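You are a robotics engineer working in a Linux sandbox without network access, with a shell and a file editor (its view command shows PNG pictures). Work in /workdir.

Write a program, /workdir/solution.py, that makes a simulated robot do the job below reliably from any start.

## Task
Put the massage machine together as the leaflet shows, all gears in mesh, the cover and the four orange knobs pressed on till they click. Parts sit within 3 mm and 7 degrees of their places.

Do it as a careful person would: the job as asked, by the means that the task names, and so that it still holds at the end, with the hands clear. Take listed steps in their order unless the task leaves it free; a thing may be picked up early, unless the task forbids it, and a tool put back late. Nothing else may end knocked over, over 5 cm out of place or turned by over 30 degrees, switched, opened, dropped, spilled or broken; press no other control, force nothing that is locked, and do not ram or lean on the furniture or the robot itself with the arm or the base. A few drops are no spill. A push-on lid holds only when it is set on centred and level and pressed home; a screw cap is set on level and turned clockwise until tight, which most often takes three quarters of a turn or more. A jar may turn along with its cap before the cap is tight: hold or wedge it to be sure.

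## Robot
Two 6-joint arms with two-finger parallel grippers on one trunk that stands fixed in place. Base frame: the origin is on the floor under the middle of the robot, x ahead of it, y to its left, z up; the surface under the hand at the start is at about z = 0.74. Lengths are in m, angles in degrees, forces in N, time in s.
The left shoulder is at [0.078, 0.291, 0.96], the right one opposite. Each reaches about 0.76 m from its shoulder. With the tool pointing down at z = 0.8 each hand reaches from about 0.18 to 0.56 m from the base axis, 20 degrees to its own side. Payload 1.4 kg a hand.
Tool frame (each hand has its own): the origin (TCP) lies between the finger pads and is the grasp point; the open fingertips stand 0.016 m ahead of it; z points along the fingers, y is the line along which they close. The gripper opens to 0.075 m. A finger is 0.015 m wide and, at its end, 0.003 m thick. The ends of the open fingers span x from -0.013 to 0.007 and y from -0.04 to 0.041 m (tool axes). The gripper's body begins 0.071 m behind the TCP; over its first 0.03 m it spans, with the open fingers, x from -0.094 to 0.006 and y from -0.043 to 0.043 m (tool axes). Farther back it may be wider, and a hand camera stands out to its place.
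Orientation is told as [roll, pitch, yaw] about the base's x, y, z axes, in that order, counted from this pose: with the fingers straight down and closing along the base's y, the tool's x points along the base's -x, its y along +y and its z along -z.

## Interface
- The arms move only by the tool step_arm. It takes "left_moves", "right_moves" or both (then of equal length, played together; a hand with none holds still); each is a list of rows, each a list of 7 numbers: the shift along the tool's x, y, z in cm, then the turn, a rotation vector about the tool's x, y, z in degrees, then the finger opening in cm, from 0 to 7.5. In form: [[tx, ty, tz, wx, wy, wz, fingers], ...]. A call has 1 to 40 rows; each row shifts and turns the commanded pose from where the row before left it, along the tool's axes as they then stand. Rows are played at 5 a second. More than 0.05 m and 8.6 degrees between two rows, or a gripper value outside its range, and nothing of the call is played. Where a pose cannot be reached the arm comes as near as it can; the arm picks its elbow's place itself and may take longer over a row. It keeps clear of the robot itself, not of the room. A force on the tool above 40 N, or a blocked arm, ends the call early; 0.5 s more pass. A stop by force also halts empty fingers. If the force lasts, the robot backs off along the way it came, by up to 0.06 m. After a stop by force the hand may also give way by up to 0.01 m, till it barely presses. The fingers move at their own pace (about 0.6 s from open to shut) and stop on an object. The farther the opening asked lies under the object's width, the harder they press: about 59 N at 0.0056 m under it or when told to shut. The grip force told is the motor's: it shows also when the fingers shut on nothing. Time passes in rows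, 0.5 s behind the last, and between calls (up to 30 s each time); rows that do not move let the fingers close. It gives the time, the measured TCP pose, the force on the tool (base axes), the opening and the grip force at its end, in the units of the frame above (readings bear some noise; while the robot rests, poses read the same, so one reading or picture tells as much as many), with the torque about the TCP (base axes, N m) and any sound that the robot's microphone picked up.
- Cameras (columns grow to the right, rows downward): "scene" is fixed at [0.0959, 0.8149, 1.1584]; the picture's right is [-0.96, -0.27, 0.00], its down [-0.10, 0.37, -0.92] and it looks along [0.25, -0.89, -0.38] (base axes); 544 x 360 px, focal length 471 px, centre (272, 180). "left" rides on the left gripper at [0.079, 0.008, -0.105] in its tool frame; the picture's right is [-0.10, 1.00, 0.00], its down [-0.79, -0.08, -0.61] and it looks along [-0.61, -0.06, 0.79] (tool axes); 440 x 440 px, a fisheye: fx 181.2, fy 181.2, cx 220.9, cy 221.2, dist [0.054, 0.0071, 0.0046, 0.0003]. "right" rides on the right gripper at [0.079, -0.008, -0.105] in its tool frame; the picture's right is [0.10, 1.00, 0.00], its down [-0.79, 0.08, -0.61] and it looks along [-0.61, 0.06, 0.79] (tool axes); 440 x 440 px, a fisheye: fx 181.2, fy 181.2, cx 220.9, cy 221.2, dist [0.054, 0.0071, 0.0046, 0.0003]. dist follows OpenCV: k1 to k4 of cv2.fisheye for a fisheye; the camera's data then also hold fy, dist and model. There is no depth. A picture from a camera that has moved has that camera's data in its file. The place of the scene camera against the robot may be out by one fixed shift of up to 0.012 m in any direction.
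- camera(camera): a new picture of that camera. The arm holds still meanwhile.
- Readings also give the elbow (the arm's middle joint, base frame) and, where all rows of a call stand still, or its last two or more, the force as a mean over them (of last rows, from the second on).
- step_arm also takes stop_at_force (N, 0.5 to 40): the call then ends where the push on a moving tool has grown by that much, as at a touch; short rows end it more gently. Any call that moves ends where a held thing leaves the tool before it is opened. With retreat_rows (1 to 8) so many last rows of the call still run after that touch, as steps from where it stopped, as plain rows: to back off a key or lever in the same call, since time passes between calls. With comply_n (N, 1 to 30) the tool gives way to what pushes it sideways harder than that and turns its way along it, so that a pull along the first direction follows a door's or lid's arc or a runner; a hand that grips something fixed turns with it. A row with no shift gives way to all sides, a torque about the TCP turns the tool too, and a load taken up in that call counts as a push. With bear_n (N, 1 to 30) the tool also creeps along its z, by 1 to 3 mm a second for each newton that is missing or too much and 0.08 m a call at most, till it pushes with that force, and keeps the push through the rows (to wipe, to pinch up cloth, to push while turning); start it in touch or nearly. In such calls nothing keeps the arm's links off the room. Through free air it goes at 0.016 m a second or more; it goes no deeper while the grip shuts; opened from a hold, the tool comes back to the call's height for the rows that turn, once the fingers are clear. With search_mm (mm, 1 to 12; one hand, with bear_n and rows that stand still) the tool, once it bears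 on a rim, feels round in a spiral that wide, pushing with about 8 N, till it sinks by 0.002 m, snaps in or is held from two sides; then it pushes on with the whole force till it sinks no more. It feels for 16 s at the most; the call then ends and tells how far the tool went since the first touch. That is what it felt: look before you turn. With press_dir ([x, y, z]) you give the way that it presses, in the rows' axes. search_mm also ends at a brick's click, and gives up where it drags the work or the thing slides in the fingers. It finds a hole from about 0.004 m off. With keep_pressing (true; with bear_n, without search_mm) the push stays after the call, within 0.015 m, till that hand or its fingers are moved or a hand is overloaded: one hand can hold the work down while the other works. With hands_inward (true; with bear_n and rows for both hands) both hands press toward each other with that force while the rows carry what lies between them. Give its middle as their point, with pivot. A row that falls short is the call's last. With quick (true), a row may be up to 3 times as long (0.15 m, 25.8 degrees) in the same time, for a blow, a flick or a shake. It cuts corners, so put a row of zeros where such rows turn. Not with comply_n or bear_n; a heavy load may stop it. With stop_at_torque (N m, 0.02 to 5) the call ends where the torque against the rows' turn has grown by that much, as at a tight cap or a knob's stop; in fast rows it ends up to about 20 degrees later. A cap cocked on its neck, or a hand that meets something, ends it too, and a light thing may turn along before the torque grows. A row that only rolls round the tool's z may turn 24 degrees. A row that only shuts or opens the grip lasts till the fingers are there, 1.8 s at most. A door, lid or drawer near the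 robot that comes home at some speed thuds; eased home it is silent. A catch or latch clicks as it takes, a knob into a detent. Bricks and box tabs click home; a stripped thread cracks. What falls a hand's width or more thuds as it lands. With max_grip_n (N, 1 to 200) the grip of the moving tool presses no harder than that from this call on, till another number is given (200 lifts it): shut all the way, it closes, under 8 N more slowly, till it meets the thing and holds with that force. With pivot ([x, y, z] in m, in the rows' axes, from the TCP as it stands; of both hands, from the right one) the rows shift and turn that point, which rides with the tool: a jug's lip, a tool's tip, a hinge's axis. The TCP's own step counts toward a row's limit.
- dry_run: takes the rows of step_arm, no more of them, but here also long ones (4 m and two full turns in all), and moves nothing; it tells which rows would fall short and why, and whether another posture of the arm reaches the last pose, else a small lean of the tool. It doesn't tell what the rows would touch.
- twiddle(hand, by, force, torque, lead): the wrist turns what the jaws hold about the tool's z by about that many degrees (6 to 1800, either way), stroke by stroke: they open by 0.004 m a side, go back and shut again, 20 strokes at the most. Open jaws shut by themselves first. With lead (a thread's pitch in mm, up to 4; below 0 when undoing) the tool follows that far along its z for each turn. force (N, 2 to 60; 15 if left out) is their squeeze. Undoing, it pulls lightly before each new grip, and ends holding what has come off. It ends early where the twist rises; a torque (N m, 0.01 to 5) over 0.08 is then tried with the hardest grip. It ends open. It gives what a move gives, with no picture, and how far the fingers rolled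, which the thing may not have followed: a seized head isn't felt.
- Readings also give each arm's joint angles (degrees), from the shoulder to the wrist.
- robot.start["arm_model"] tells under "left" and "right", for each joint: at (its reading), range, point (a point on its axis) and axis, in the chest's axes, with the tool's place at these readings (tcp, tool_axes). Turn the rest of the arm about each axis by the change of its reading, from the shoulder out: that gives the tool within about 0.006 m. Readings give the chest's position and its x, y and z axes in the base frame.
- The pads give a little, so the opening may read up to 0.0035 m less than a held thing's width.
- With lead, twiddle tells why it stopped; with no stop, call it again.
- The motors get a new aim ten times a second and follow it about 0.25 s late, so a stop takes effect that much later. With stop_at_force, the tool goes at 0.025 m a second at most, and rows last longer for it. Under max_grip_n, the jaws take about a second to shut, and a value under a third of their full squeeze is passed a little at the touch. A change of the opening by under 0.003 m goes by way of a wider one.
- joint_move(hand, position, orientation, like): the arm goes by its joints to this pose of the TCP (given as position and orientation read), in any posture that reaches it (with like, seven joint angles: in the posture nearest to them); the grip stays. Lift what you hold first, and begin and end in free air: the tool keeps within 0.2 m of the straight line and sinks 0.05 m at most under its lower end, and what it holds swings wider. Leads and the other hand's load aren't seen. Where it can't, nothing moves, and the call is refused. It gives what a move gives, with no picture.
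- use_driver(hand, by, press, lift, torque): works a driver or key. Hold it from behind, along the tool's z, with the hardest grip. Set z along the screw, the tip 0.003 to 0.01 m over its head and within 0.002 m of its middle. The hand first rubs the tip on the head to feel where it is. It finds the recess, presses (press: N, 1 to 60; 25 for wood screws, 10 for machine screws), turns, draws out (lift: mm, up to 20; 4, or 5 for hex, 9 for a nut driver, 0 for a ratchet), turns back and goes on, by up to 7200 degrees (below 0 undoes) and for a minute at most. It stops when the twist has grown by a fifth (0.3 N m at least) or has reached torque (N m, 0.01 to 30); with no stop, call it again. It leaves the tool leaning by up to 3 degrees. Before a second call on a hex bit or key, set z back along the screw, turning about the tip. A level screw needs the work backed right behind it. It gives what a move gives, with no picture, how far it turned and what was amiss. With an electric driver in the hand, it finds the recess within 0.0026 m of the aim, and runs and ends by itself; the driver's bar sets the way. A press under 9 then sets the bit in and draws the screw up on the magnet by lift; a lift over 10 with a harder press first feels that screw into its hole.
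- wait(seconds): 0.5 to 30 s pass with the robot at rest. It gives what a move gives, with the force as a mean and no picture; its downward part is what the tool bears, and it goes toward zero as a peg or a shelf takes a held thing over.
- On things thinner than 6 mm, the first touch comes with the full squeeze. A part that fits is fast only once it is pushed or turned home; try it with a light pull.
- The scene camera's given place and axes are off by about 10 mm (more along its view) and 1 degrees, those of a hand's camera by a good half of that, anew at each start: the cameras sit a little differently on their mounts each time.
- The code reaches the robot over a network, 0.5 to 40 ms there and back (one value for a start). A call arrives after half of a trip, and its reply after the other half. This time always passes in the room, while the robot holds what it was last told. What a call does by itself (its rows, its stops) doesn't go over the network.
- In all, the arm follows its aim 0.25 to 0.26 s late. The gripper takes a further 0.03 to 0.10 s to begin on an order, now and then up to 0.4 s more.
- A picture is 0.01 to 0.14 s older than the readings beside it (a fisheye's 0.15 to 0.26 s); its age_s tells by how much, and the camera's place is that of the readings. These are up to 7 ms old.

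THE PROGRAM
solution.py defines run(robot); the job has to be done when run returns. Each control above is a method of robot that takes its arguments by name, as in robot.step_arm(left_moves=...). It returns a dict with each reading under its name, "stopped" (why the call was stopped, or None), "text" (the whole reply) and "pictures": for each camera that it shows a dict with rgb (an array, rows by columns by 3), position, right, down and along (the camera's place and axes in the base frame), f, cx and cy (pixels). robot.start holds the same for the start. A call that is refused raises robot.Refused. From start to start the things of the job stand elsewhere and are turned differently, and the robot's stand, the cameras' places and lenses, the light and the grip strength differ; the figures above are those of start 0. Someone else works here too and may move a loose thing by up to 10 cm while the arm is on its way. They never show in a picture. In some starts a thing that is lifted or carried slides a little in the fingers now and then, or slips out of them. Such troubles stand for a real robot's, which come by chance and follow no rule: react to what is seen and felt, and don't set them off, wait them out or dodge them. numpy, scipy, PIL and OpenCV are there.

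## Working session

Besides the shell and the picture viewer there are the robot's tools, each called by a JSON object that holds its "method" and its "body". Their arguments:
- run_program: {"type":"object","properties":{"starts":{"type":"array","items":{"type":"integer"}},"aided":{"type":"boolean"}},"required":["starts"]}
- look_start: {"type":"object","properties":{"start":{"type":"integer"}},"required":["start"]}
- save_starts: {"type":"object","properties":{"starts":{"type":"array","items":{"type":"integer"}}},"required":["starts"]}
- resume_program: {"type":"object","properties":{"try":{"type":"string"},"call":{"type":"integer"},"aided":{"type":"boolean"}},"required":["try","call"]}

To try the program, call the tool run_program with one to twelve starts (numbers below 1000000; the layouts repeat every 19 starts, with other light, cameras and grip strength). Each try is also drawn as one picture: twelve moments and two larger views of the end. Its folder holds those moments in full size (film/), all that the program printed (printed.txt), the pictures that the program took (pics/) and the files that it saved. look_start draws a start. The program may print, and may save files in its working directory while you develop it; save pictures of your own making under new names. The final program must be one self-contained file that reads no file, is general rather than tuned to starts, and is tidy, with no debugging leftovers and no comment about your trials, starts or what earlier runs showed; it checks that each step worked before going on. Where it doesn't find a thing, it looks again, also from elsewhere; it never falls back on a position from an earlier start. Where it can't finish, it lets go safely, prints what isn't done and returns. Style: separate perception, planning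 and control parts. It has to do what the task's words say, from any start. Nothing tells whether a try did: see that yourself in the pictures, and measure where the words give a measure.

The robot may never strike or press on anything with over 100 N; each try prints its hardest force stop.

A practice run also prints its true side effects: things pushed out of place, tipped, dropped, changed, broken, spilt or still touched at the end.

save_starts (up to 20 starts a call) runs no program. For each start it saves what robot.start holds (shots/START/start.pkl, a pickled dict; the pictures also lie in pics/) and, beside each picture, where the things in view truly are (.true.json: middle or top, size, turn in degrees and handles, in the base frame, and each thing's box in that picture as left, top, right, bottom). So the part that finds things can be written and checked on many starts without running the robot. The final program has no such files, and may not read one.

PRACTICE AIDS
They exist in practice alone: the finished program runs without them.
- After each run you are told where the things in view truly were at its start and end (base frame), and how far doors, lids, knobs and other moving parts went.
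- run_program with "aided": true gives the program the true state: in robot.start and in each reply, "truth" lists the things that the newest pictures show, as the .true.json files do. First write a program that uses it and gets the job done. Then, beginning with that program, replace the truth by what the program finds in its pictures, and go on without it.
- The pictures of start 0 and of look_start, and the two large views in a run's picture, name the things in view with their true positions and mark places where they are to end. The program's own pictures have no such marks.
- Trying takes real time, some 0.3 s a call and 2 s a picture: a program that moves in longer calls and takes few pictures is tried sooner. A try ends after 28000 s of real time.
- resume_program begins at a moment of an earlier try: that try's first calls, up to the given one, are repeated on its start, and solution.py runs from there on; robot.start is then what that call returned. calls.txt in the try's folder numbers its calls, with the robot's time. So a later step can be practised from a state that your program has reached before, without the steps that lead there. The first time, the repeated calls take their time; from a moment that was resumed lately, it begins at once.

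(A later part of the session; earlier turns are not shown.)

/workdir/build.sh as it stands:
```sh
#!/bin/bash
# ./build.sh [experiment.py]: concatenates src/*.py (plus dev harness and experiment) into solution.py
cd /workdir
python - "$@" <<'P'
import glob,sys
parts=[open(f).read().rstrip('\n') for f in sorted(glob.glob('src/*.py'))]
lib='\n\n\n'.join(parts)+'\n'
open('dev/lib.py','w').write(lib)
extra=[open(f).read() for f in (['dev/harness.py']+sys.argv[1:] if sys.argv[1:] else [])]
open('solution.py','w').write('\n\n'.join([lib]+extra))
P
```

{"method": "run_program", "body": {"starts": [112,113,114,115,116,117,118,119,120,121,122,123]}}

```text
start 112: the program ran to its end; ended at 696 s after 416 calls; force stops 0; side effects: none; picture: runs/029_start112/film.png
truly, at the start (base frame, m): machine housing middle [0.468, -0.119, 0.765], turned -89.0 degrees; gear motor middle [0.614, 0.069, 0.76], turned -159.0 degrees; battery pack middle [0.638, -0.268, 0.757], turned -31.0 degrees; idler gear middle [0.55, 0.148, 0.75], turned 29.0 degrees; drive gear middle [0.62, -0.014, 0.761], turned 122.0 degrees; kneading disc middle [0.443, 0.213, 0.751], turned 3.0 degrees; idler gear middle [0.621, -0.399, 0.75], turned -90.0 degrees; drive gear middle [0.614, -0.108, 0.761], turned -90.0 degrees; kneading disc middle [0.38, 0.092, 0.751], turned 163.0 degrees; massage knob middle [0.517, 0.063, 0.753], turned -44.0 degrees; massage knob middle [0.341, -0.01, 0.753], turned -43.0 degrees; massage knob middle [0.328, -0.089, 0.753], turned 74.0 degrees; massage knob middle [0.325, -0.144, 0.753], turned 86.0 degrees; machine cover middle [0.44, -0.336, 0.752], turned 6.0 degrees
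truly, at the end (base frame, m): machine housing middle [0.451, -0.094, 0.765], turned -88.0 degrees; kneading disc middle [0.454, -0.154, 0.809], turned -171.0 degrees; kneading disc middle [0.449, -0.034, 0.809], turned -88.0 degrees; massage knob middle [0.448, -0.005, 0.819], turned -178.0 degrees; massage knob middle [0.426, -0.158, 0.819], turned -177.0 degrees; massage knob middle [0.482, -0.15, 0.819], turned -68.0 degrees; massage knob middle [0.45, -0.062, 0.819], turned 179.0 degrees; machine cover middle [0.451, -0.094, 0.798], turned -88.0 degrees

start 113: the program ran to its end; ended at 538 s after 353 calls; force stops 0; side effects: none; picture: runs/029_start113/film.png
truly, at the start (base frame, m): machine housing middle [0.314, -0.068, 0.765], turned 93.0 degrees; gear motor middle [0.486, -0.006, 0.76], turned -153.0 degrees; battery pack middle [0.488, -0.242, 0.757], turned -84.0 degrees; idler gear middle [0.467, 0.266, 0.75], turned -20.0 degrees; drive gear middle [0.46, 0.139, 0.761], turned 100.0 degrees; kneading disc middle [0.271, 0.134, 0.751], turned 72.0 degrees; idler gear middle [0.477, -0.311, 0.75], turned 46.0 degrees; drive gear middle [0.458, -0.114, 0.761], turned -69.0 degrees; kneading disc middle [0.221, 0.312, 0.751], turned 76.0 degrees; massage knob middle [0.378, 0.257, 0.753], turned 94.0 degrees; massage knob middle [0.174, -0.057, 0.753], turned 94.0 degrees; massage knob middle [0.183, -0.191, 0.753], turned -65.0 degrees; massage knob middle [0.369, 0.113, 0.753], turned 171.0 degrees; machine cover middle [0.298, -0.329, 0.752], turned -5.0 degrees; machine leaflet middle [0.652, -0.034, 0.873], turned -87.0 degrees
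truly, at the end (base frame, m): machine housing middle [0.314, -0.068, 0.765], turned 93.0 degrees; kneading disc middle [0.317, -0.129, 0.809], turned 94.0 degrees; kneading disc middle [0.311, -0.008, 0.809], turned 10.0 degrees; massage knob middle [0.315, -0.1, 0.819], turned 7.0 degrees; massage knob middle [0.319, -0.157, 0.819], turned -168.0 degrees; massage knob middle [0.283, -0.013, 0.819], turned -60.0 degrees; massage knob middle [0.339, -0.003, 0.819], turned 173.0 degrees; machine cover middle [0.314, -0.068, 0.798], turned -88.0 degrees; green plug middle [0.409, -0.674, 0.748], turned 1.0 degrees; black plug middle [0.493, -0.676, 0.748], turned 1.0 degrees; yellow plug middle [0.579, -0.674, 0.748], turned 179.0 degrees
Trying again, because the battery is not between the fingers.

start 114: the program ran to its end; ended at 543 s after 358 calls; force stops 0; side effects: none; picture: runs/029_start114/film.png
truly, at the start (base frame, m): machine housing middle [0.361, 0.04, 0.765], turned -90.0 degrees; gear motor middle [0.522, -0.121, 0.76], turned 42.0 degrees; battery pack middle [0.498, -0.191, 0.757], turned 132.0 degrees; idler gear middle [0.561, 0.234, 0.75], turned -72.0 degrees; drive gear middle [0.439, 0.347, 0.761], turned -103.0 degrees; kneading disc middle [0.424, 0.213, 0.751], turned -93.0 degrees; drive gear middle [0.517, 0.023, 0.761], turned -70.0 degrees; kneading disc middle [0.294, 0.31, 0.751], turned 76.0 degrees; massage knob middle [0.233, 0.223, 0.753], turned 96.0 degrees; massage knob middle [0.247, 0.153, 0.753], turned 87.0 degrees; massage knob middle [0.216, -0.078, 0.753], turned 108.0 degrees; massage knob middle [0.428, -0.14, 0.753], turned 3.0 degrees; machine cover middle [0.303, -0.236,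 0.752], turned 100.0 degrees; green plug middle [0.459, -0.624, 0.748], turned 1.0 degrees; machine leaflet middle [0.71, 0.09, 0.873], turned -92.0 degrees; black plug middle [0.543, -0.626, 0.748], turned 1.0 degrees
truly, at the end (base frame, m): machine housing middle [0.361, 0.04, 0.765], turned -90.0 degrees; kneading disc middle [0.361, 0.1, 0.809], turned -93.0 degrees; kneading disc middle [0.361, -0.02, 0.809], turned 9.0 degrees; massage knob middle [0.333, -0.025, 0.819], turned -84.0 degrees; massage knob middle [0.363, 0.129, 0.819], turned -67.0 degrees; massage knob middle [0.389, -0.016, 0.819], turned 139.0 degrees; massage knob middle [0.36, 0.072, 0.819], turned 92.0 degrees; machine cover middle [0.361, 0.04, 0.798], turned 90.0 degrees; green plug middle [0.459, -0.624, 0.748], turned 1.0 degrees; black plug middle [0.543, -0.626, 0.748], turned 1.0 degrees

start 115: the program ran to its end; ended at 559 s after 359 calls; force stops 0; side effects: none; picture: runs/029_start115/film.png
truly, at the start (base frame, m): machine housing middle [0.455, 0.02, 0.765], turned -90.0 degrees; gear motor middle [0.435, 0.348, 0.76], turned -136.0 degrees; battery pack middle [0.603, -0.156, 0.757], turned -115.0 degrees; idler gear middle [0.576, 0.36, 0.75], turned -84.0 degrees; drive gear middle [0.588, 0.142, 0.761], turned -94.0 degrees; kneading disc middle [0.519, 0.254, 0.751], turned -87.0 degrees; idler gear middle [0.654, -0.265, 0.75], turned -45.0 degrees; drive gear middle [0.587, -0.025, 0.761], turned -91.0 degrees; kneading disc middle [0.405, 0.221, 0.751], turned -99.0 degrees; massage knob middle [0.324, 0.098, 0.753], turned -166.0 degrees; massage knob middle [0.581, 0.073, 0.753], turned 4.0 degrees; massage knob middle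 [0.309, 0.042, 0.753], turned 154.0 degrees; massage knob middle [0.331, -0.05, 0.753], turned 100.0 degrees; machine cover middle [0.432, -0.221, 0.752], turned 166.0 degrees
truly, at the end (base frame, m): machine housing middle [0.455, 0.02, 0.765], turned -90.0 degrees; kneading disc middle [0.455, -0.04, 0.809], turned -179.0 degrees; kneading disc middle [0.455, 0.081, 0.809], turned -90.0 degrees; massage knob middle [0.455, 0.109, 0.819], turned -136.0 degrees; massage knob middle [0.484, -0.04, 0.819], turned 21.0 degrees; massage knob middle [0.455, 0.052, 0.819], turned 48.0 degrees; massage knob middle [0.427, -0.041, 0.819], turned 95.0 degrees; machine cover middle [0.455, 0.02, 0.798], turned 90.0 degrees; green plug middle [0.559, -0.624, 0.748], turned 1.0 degrees

start 116: the program ran to its end; ended at 664 s after 390 calls; force stops 0; side effects: none; picture: runs/029_start116/film.png
truly, at the start (base frame, m): machine housing middle [0.464, -0.048, 0.765], turned -90.0 degrees; gear motor middle [0.588, 0.016, 0.76], turned -130.0 degrees; battery pack middle [0.586, -0.286, 0.757], turned -75.0 degrees; idler gear middle [0.473, 0.248, 0.75], turned 174.0 degrees; drive gear middle [0.604, 0.203, 0.761], turned -63.0 degrees; kneading disc middle [0.488, 0.125, 0.751], turned -90.0 degrees; idler gear middle [0.656, -0.302, 0.75], turned -56.0 degrees; drive gear middle [0.638, -0.111, 0.761], turned 67.0 degrees; kneading disc middle [0.364, 0.248, 0.751], turned 99.0 degrees; massage knob middle [0.328, 0.031, 0.753], turned -59.0 degrees; massage knob middle [0.331, -0.086, 0.753], turned -91.0 degrees; massage knob middle [0.428, -0.243, 0.753], turned -54.0 degrees; massage knob middle [0.413, 0.113, 0.753], turned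 -169.0 degrees; machine cover middle [0.423, -0.374, 0.752], turned 5.0 degrees
truly, at the end (base frame, m): machine housing middle [0.464, -0.048, 0.765], turned -90.0 degrees; kneading disc middle [0.464, -0.109, 0.809], turned -168.0 degrees; kneading disc middle [0.464, 0.013, 0.809], turned 90.0 degrees; massage knob middle [0.464, 0.041, 0.819], turned -150.0 degrees; massage knob middle [0.436, -0.115, 0.819], turned -70.0 degrees; massage knob middle [0.464, -0.016, 0.819], turned 35.0 degrees; massage knob middle [0.492, -0.103, 0.819], turned 135.0 degrees; machine cover middle [0.464, -0.048, 0.798], turned 90.0 degrees

start 117: the program ran to its end; ended at 579 s after 379 calls; force stops 0; side effects: none; picture: runs/029_start117/film.png
truly, at the start (base frame, m): machine housing middle [0.312, 0.049, 0.765], turned -88.0 degrees; gear motor middle [0.435, 0.051, 0.76], turned -83.0 degrees; battery pack middle [0.544, -0.244, 0.757], turned -5.0 degrees; idler gear middle [0.474, 0.215, 0.75], turned -73.0 degrees; drive gear middle [0.463, 0.127, 0.761], turned -75.0 degrees; kneading disc middle [0.352, 0.252, 0.751], turned -90.0 degrees; idler gear middle [0.445, -0.233, 0.75], turned -77.0 degrees; drive gear middle [0.458, -0.145, 0.761], turned -114.0 degrees; kneading disc middle [0.226, 0.304, 0.751], turned -17.0 degrees; massage knob middle [0.537, 0.279, 0.753], turned -67.0 degrees; massage knob middle [0.179, 0.139, 0.753], turned 106.0 degrees; massage knob middle [0.206, 0.213, 0.753], turned 65.0 degrees; massage knob middle [0.188, -0.021, 0.753], turned 20.0 degrees; machine cover middle [0.267, -0.185, 0.752], turned 4.0 degrees; machine leaflet middle [0.642, 0.022, 0.873], turned -84.0 degrees
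truly, at the end (base frame, m): machine housing middle [0.31, 0.049, 0.765], turned -87.0 degrees; kneading disc middle [0.306, 0.109, 0.809], turned -88.0 degrees; kneading disc middle [0.313, -0.011, 0.809], turned 10.0 degrees; massage knob middle [0.307, 0.08, 0.819], turned 131.0 degrees; massage knob middle [0.305, 0.137, 0.819], turned -12.0 degrees; massage knob middle [0.341, -0.006, 0.819], turned 70.0 degrees; massage knob middle [0.285, -0.016, 0.819], turned 23.0 degrees; machine cover middle [0.31, 0.049, 0.798], turned -87.0 degrees; green plug middle [0.409, -0.624, 0.748], turned 1.0 degrees; black plug middle [0.493, -0.626, 0.748], turned 1.0 degrees; yellow plug middle [0.579, -0.624, 0.748], turned 179.0 degrees

start 118: the program ran to its end; ended at 520 s after 367 calls; force stops 0; side effects: none; picture: runs/029_start118/film.png
truly, at the start (base frame, m): machine housing middle [0.409, 0.04, 0.765], turned -89.0 degrees; gear motor middle [0.568, -0.153, 0.76], turned 102.0 degrees; battery pack middle [0.632, -0.214, 0.757], turned -175.0 degrees; idler gear middle [0.41, 0.362, 0.75], turned 154.0 degrees; drive gear middle [0.535, 0.332, 0.761], turned -59.0 degrees; kneading disc middle [0.445, 0.218, 0.751], turned -90.0 degrees; idler gear middle [0.549, -0.099, 0.75], turned -175.0 degrees; drive gear middle [0.55, 0.008, 0.761], turned 110.0 degrees; kneading disc middle [0.33, 0.215, 0.751], turned -87.0 degrees; massage knob middle [0.55, 0.146, 0.753], turned -13.0 degrees; massage knob middle [0.274, 0.11, 0.753], turned 75.0 degrees; massage knob middle [0.282, 0.036, 0.753], turned 95.0 degrees; massage knob middle [0.284, -0.049, 0.753], turned 77.0 degrees; machine cover middle [0.384, -0.227, 0.752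], turned 83.0 degrees; green plug middle [0.509, -0.624, 0.748], turned 1.0 degrees; machine leaflet middle [0.72, 0.049, 0.873], turned -93.0 degrees
truly, at the end (base frame, m): machine housing middle [0.409, 0.04, 0.765], turned -89.0 degrees; kneading disc middle [0.41, -0.021, 0.809], turned -171.0 degrees; kneading disc middle [0.408, 0.1, 0.809], turned -87.0 degrees; massage knob middle [0.438, -0.016, 0.819], turned -55.0 degrees; massage knob middle [0.41, 0.071, 0.819], turned 62.0 degrees; massage knob middle [0.407, 0.128, 0.819], turned 110.0 degrees; massage knob middle [0.382, -0.025, 0.819], turned -131.0 degrees; machine cover middle [0.409, 0.04, 0.798], turned 91.0 degrees; green plug middle [0.509, -0.624, 0.748], turned 1.0 degrees; black plug middle [0.593, -0.626, 0.748], turned 1.0 degrees

start 119: the program ran to its end; ended at 553 s after 367 calls; force stops 0; side effects: none; picture: runs/029_start119/film.png
truly, at the start (base frame, m): machine housing middle [0.345, 0.038, 0.765], turned -89.0 degrees; gear motor middle [0.556, 0.249, 0.76], turned 15.0 degrees; battery pack middle [0.552, -0.145, 0.757], turned -63.0 degrees; idler gear middle [0.492, 0.287, 0.75], turned -76.0 degrees; drive gear middle [0.49, 0.115, 0.761], turned -37.0 degrees; kneading disc middle [0.395, 0.309, 0.751], turned 100.0 degrees; idler gear middle [0.511, -0.235, 0.75], turned -158.0 degrees; drive gear middle [0.457, -0.121, 0.761], turned 1.0 degrees; kneading disc middle [0.264, 0.22, 0.751], turned -90.0 degrees; massage knob middle [0.22, 0.142, 0.753], turned 160.0 degrees; massage knob middle [0.262, 0.302, 0.753], turned -34.0 degrees; massage knob middle [0.231, 0.079, 0.753], turned -49.0 degrees; massage knob middle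 [0.382, 0.213, 0.753], turned -113.0 degrees; machine cover middle [0.35, -0.289, 0.752], turned -2.0 degrees; machine leaflet middle [0.699, 0.025, 0.873], turned -93.0 degrees
truly, at the end (base frame, m): machine housing middle [0.345, 0.038, 0.765], turned -89.0 degrees; kneading disc middle [0.346, -0.022, 0.809], turned 9.0 degrees; kneading disc middle [0.344, 0.099, 0.809], turned -88.0 degrees; massage knob middle [0.318, -0.027, 0.819], turned 133.0 degrees; massage knob middle [0.343, 0.127, 0.819], turned -169.0 degrees; massage knob middle [0.374, -0.018, 0.819], turned -32.0 degrees; massage knob middle [0.345, 0.07, 0.819], turned 159.0 degrees; machine cover middle [0.345, 0.038, 0.798], turned -90.0 degrees; green plug middle [0.459, -0.624, 0.748], turned 1.0 degrees; black plug middle [0.543, -0.626, 0.748], turned 1.0 degrees
Trying again, because the motor is not between the fingers.
Trying again, because the left hand was stopped: out of reach.

start 120: the program ran to its end; ended at 674 s after 412 calls; force stops 0; side effects: none; picture: runs/029_start120/film.png
truly, at the start (base frame, m): machine housing middle [0.461, -0.01, 0.765], turned -90.0 degrees; gear motor middle [0.584, 0.042, 0.76], turned -81.0 degrees; battery pack middle [0.647, -0.002, 0.757], turned -110.0 degrees; idler gear middle [0.548, 0.138, 0.75], turned 16.0 degrees; drive gear middle [0.631, 0.133, 0.761], turned -99.0 degrees; kneading disc middle [0.53, 0.233, 0.751], turned 8.0 degrees; idler gear middle [0.607, -0.247, 0.75], turned -40.0 degrees; drive gear middle [0.6, -0.08, 0.761], turned -90.0 degrees; kneading disc middle [0.378, 0.179, 0.751], turned -93.0 degrees; massage knob middle [0.393, 0.257, 0.753], turned -176.0 degrees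; massage knob middle [0.345, 0.018, 0.753], turned -24.0 degrees; massage knob middle [0.637, -0.186, 0.753], turned -41.0 degrees; massage knob middle [0.324, -0.108, 0.753], turned -160.0 degrees; machine cover middle [0.434, -0.29, 0.752], turned -20.0 degrees
truly, at the end (base frame, m): machine housing middle [0.461, -0.01, 0.765], turned -90.0 degrees; kneading disc middle [0.461, -0.071, 0.809], turned 11.0 degrees; kneading disc middle [0.461, 0.05, 0.809], turned -91.0 degrees; massage knob middle [0.462, 0.079, 0.819], turned 94.0 degrees; massage knob middle [0.433, -0.076, 0.819], turned -18.0 degrees; massage knob middle [0.489, -0.065, 0.819], turned -4.0 degrees; massage knob middle [0.461, 0.022, 0.819], turned 120.0 degrees; machine cover middle [0.461, -0.01, 0.798], turned -90.0 degrees; green plug middle [0.559, -0.674, 0.748], turned 1.0 degrees
Trying again, because no battery was found within reach.

start 121: the program ran to its end; ended at 826 s after 483 calls; force stops 0; side effects: none; picture: runs/029_start121/film.png
truly, at the start (base frame, m): machine housing middle [0.453, -0.203, 0.765], turned -88.0 degrees; gear motor middle [0.631, 0.106, 0.76], turned 128.0 degrees; battery pack middle [0.611, -0.067, 0.757], turned 3.0 degrees; idler gear middle [0.492, 0.171, 0.75], turned -112.0 degrees; drive gear middle [0.614, 0.015, 0.761], turned 0.0 degrees; kneading disc middle [0.488, 0.025, 0.751], turned -90.0 degrees; idler gear middle [0.595, -0.143, 0.75], turned 126.0 degrees; drive gear middle [0.719, -0.43, 0.761], turned -105.0 degrees; kneading disc middle [0.372, 0.089, 0.751], turned -68.0 degrees; massage knob middle [0.313, -0.175, 0.753], turned 87.0 degrees; massage knob middle [0.398, -0.015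, 0.753], turned 37.0 degrees; massage knob middle [0.33, -0.002, 0.753], turned 56.0 degrees; massage knob middle [0.32, -0.119, 0.753], turned -129.0 degrees; machine cover middle [0.474, -0.443, 0.752], turned 171.0 degrees
truly, at the end (base frame, m): machine housing middle [0.453, -0.203, 0.765], turned -88.0 degrees; gear motor middle [0.48, -0.187, 0.767], turned 74.0 degrees; battery pack middle [0.41, -0.205, 0.764], turned 93.0 degrees; drive gear middle [0.45, -0.143, 0.788], turned -87.0 degrees; kneading disc middle [0.456, -0.263, 0.809], turned -169.0 degrees; idler gear middle [0.452, -0.188, 0.777], turned 108.0 degrees; drive gear middle [0.455, -0.263, 0.788], turned -169.0 degrees; kneading disc middle [0.45, -0.143, 0.809], turned 93.0 degrees; massage knob middle [0.484, -0.258, 0.819], turned 14.0 degrees; massage knob middle [0.449, -0.114, 0.819], turned 111.0 degrees; massage knob middle [0.452, -0.171, 0.819], turned 152.0 degrees; massage knob middle [0.428, -0.269, 0.819], turned -127.0 degrees; machine cover middle [0.453, -0.203, 0.798], turned 92.0 degrees
Trying again, because the cover is no longer in its place.

start 122: the program ran to its end; ended at 499 s after 356 calls; force stops 0; side effects: none; picture: runs/029_start122/film.png
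truly, at the start (base frame, m): machine housing middle [0.311, -0.06, 0.765], turned -90.0 degrees; gear motor middle [0.472, -0.017, 0.76], turned -95.0 degrees; battery pack middle [0.503, -0.25, 0.757], turned 111.0 degrees; idler gear middle [0.443, 0.209, 0.75], turned -81.0 degrees; drive gear middle [0.458, 0.115, 0.761], turned -32.0 degrees; kneading disc middle [0.338, 0.125, 0.751], turned -90.0 degrees; idler gear middle [0.506, -0.322, 0.75], turned 123.0 degrees; drive gear middle [0.467, -0.174, 0.761], turned -91.0 degrees; kneading disc middle [0.227, 0.135, 0.751], turned -102.0 degrees; massage knob middle [0.238, 0.24, 0.753], turned -2.0 degrees; massage knob middle [0.191, -0.021, 0.753], turned 100.0 degrees; massage knob middle [0.281, -0.206, 0.753], turned -147.0 degrees; massage knob middle [0.21, -0.328, 0.753], turned 80.0 degrees; machine cover middle [0.349, -0.371, 0.752], turned 73.0 degrees; machine leaflet middle [0.639, 0.045, 0.873], turned -95.0 degrees; green plug middle [0.409, -0.724, 0.748], turned 1.0 degrees
truly, at the end (base frame, m): machine housing middle [0.341, -0.064, 0.765], turned -91.0 degrees; kneading disc middle [0.343, -0.003, 0.809], turned -91.0 degrees; kneading disc middle [0.341, -0.124, 0.809], turned -173.0 degrees; massage knob middle [0.342, -0.032, 0.819], turned -156.0 degrees; massage knob middle [0.369, -0.121, 0.819], turned 128.0 degrees; massage knob middle [0.343, 0.025, 0.819], turned -14.0 degrees; massage knob middle [0.312, -0.128, 0.819], turned 62.0 degrees; machine cover middle [0.341, -0.064, 0.798], turned 89.0 degrees; green plug middle [0.409, -0.724, 0.748], turned 1.0 degrees; black plug middle [0.493, -0.726, 0.748], turned 1.0 degrees

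start 123: the program ran to its end; ended at 850 s after 455 calls; force stops 0; side effects: none; picture: runs/029_start123/film.png
truly, at the start (base frame, m): machine housing middle [0.508, -0.111, 0.765], turned -88.0 degrees; gear motor middle [0.363, 0.058, 0.76], turned 20.0 degrees; battery pack middle [0.694, -0.258, 0.757], turned 179.0 degrees; idler gear middle [0.446, 0.069, 0.75], turned 137.0 degrees; drive gear middle [0.653, 0.149, 0.761], turned -177.0 degrees; kneading disc middle [0.657, 0.01, 0.751], turned -82.0 degrees; idler gear middle [0.708, -0.386, 0.75], turned 59.0 degrees; drive gear middle [0.662, -0.116, 0.761], turned -20.0 degrees; kneading disc middle [0.418, 0.21, 0.751], turned 115.0 degrees; massage knob middle [0.368, -0.076, 0.753], turned 85.0 degrees; massage knob middle [0.573, 0.176, 0.753], turned -153.0 degrees; massage knob middle [0.377, -0.14, 0.753], turned 106.0 degrees; massage knob middle [0.381, -0.205, 0.753], turned 81.0 degrees; machine cover middle [0.511, -0.377, 0.752], turned -14.0 degrees
truly, at the end (base frame, m): machine housing middle [0.508, -0.111, 0.765], turned -88.0 degrees; kneading disc middle [0.511, -0.171, 0.809], turned -170.0 degrees; kneading disc middle [0.506, -0.051, 0.809], turned 91.0 degrees; massage knob middle [0.505, -0.022, 0.819], turned 164.0 degrees; massage knob middle [0.483, -0.176, 0.819], turned -135.0 degrees; massage knob middle [0.506, -0.079, 0.819], turned 106.0 degrees; massage knob middle [0.539, -0.166, 0.819], turned 96.0 degrees; machine cover middle [0.508, -0.111, 0.798], turned -88.0 degrees
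```

View /workdir/runs/029_start121/film.png

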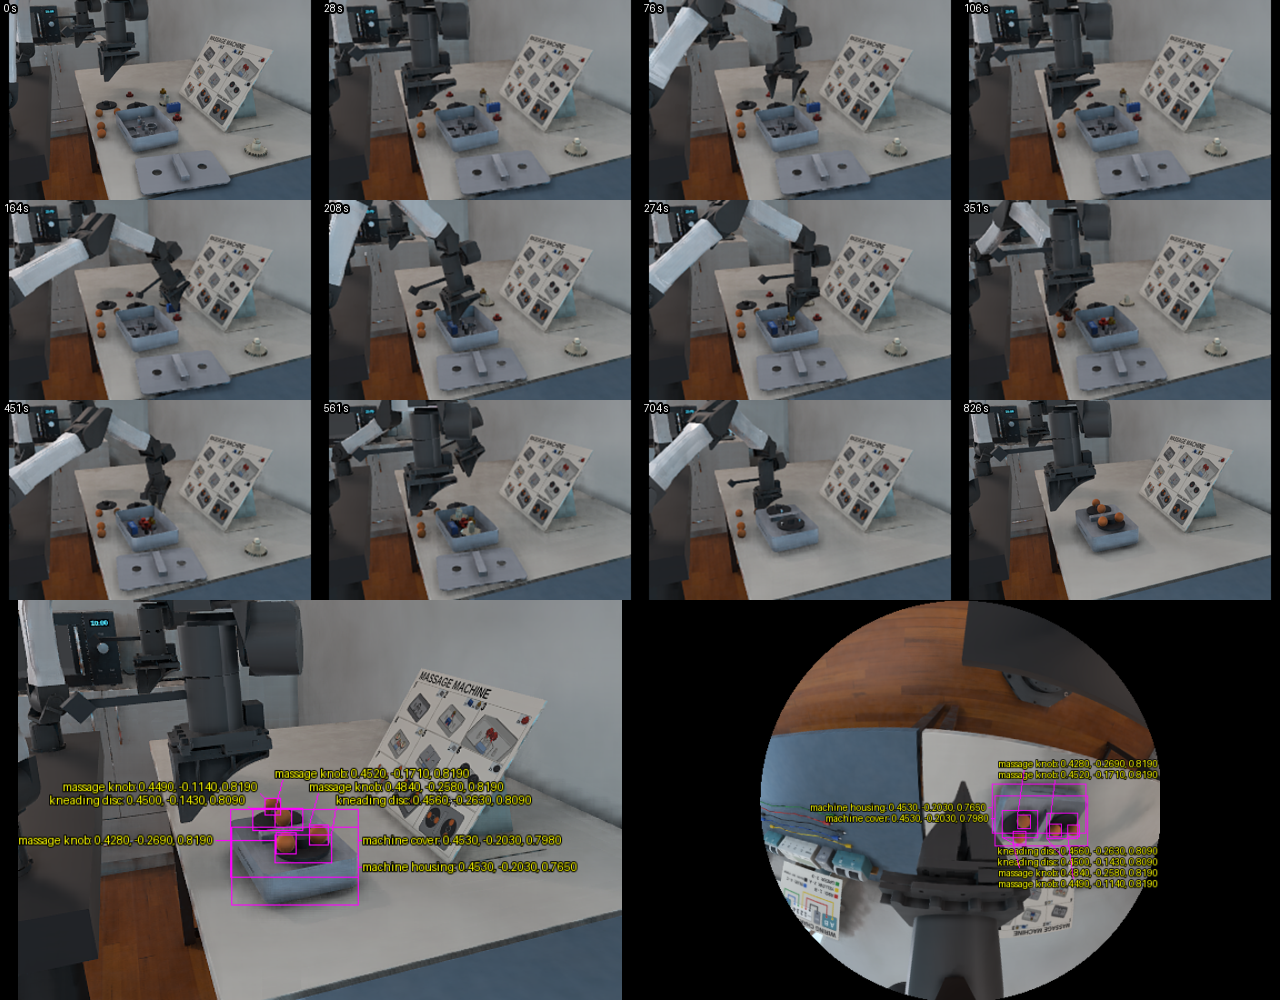

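```bash
cd /workdir; cp solution.py solution_v7_clean.py; ls runs/029_start121 runs/029_start121/film; head -5 runs/029_start121/calls.txt; grep -c . runs/029_start121/calls.txt
```

```text
runs/029_start121:
calls.txt
film
film.png
pics
printed.txt
solution.py

runs/029_start121/film:
00_0s.png
01_28s.png
02_76s.png
03_106s.png
04_164s.png
05_208s.png
06_274s.png
07_351s.png
08_451s.png
09_561s.png
10_704s.png
11_826s.png
1 0.4 s camera
2 1.3 s camera
3 4.3 s step_arm
4 8.6 s step_arm
5 8.6 s camera
483
```

```bash
cd /workdir; cat runs/029_start121/pics/001_left.json | head -c 700; cat > dev/inner.py <<'E'
"montage: last clear picture of the inside in each try of a run"
import sys,glob,json,re
import numpy as np,cv2
ims=[]
for d in sorted(glob.glob(f'/workdir/runs/{int(sys.argv[1]):03d}_start*'),key=lambda d:int(d.split('start')[1])):
    best=None
    for f in sorted(glob.glob(d+'/pics/*_[lr]*.png'),key=lambda f:int(f.split('/')[-1].split('_')[0])):
        im=cv2.imread(f);b,g,r=[im[...,i].astype(float)+8 for i in range(3)]
        blue=(b>1.9*r)&(b>1.35*g)&(b>60);red=(r>2.1*g)&(r>2.1*b)&(g<1.35*b)&(r>60)
        blue=cv2.erode(blue.astype(np.uint8),np.ones((5,5)));red=cv2.erode(red.astype(np.uint8),np.ones((3,3)))
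        if blue.sum()>300 and red.sum()>250:
            c=np.argwhere(red).mean(0);cb=np.argwhere(blue).mean(0)
            if np.linalg.norm(c-cb)<90: best=(f,im,c)
    if best is None: continue
    f,im,c=best;y,x=np.clip(c.astype(int),100,339)
    z=cv2.resize(im[y-100:y+100,x-100:x+100],(330,330),interpolation=cv2.INTER_CUBIC)
    cv2.putText(z,d.split('start')[1]+' '+f.split('/')[-1][:-4],(4,16),0,.55,(0,255,255),2);ims.append(z)
while len(ims)%4: ims.append(ims[0]*0)
cv2.imwrite('/workdir/tmp/a.png',np.vstack([np.hstack(ims[i:i+4]) for i in range(0,len(ims),4)]))
E
python dev/inner.py 29
```

```text
{"position": [0.2193, 0.4145, 1.0665], "right": [0.0927, 0.9957, 0.0056], "down": [0.7897, -0.0769, 0.6086], "along": [0.6064, -0.0519, -0.7934], "f": 181.2, "cx": 220.9, "cy": 221.2, "fy": 181.2, "dist": [0.054, 0.0071, 0.0046, 0.0003], "model": "fisheye", "age_s": 0.214}
```

View /workdir/tmp/a.png

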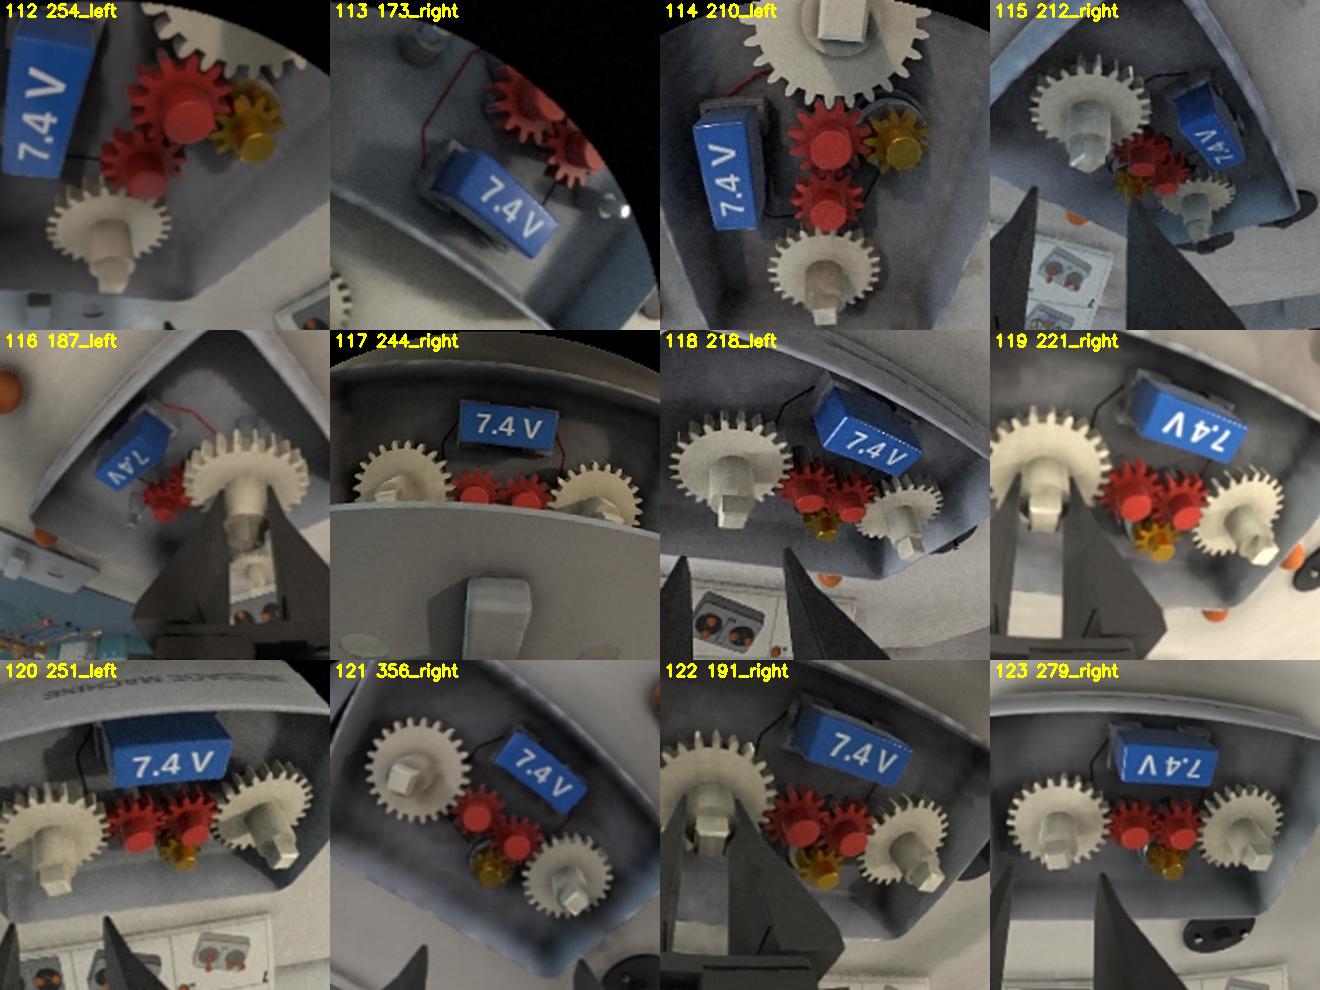

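```bash
cd /workdir; ./build.sh dev/none.py
```

```text
(no output)
```

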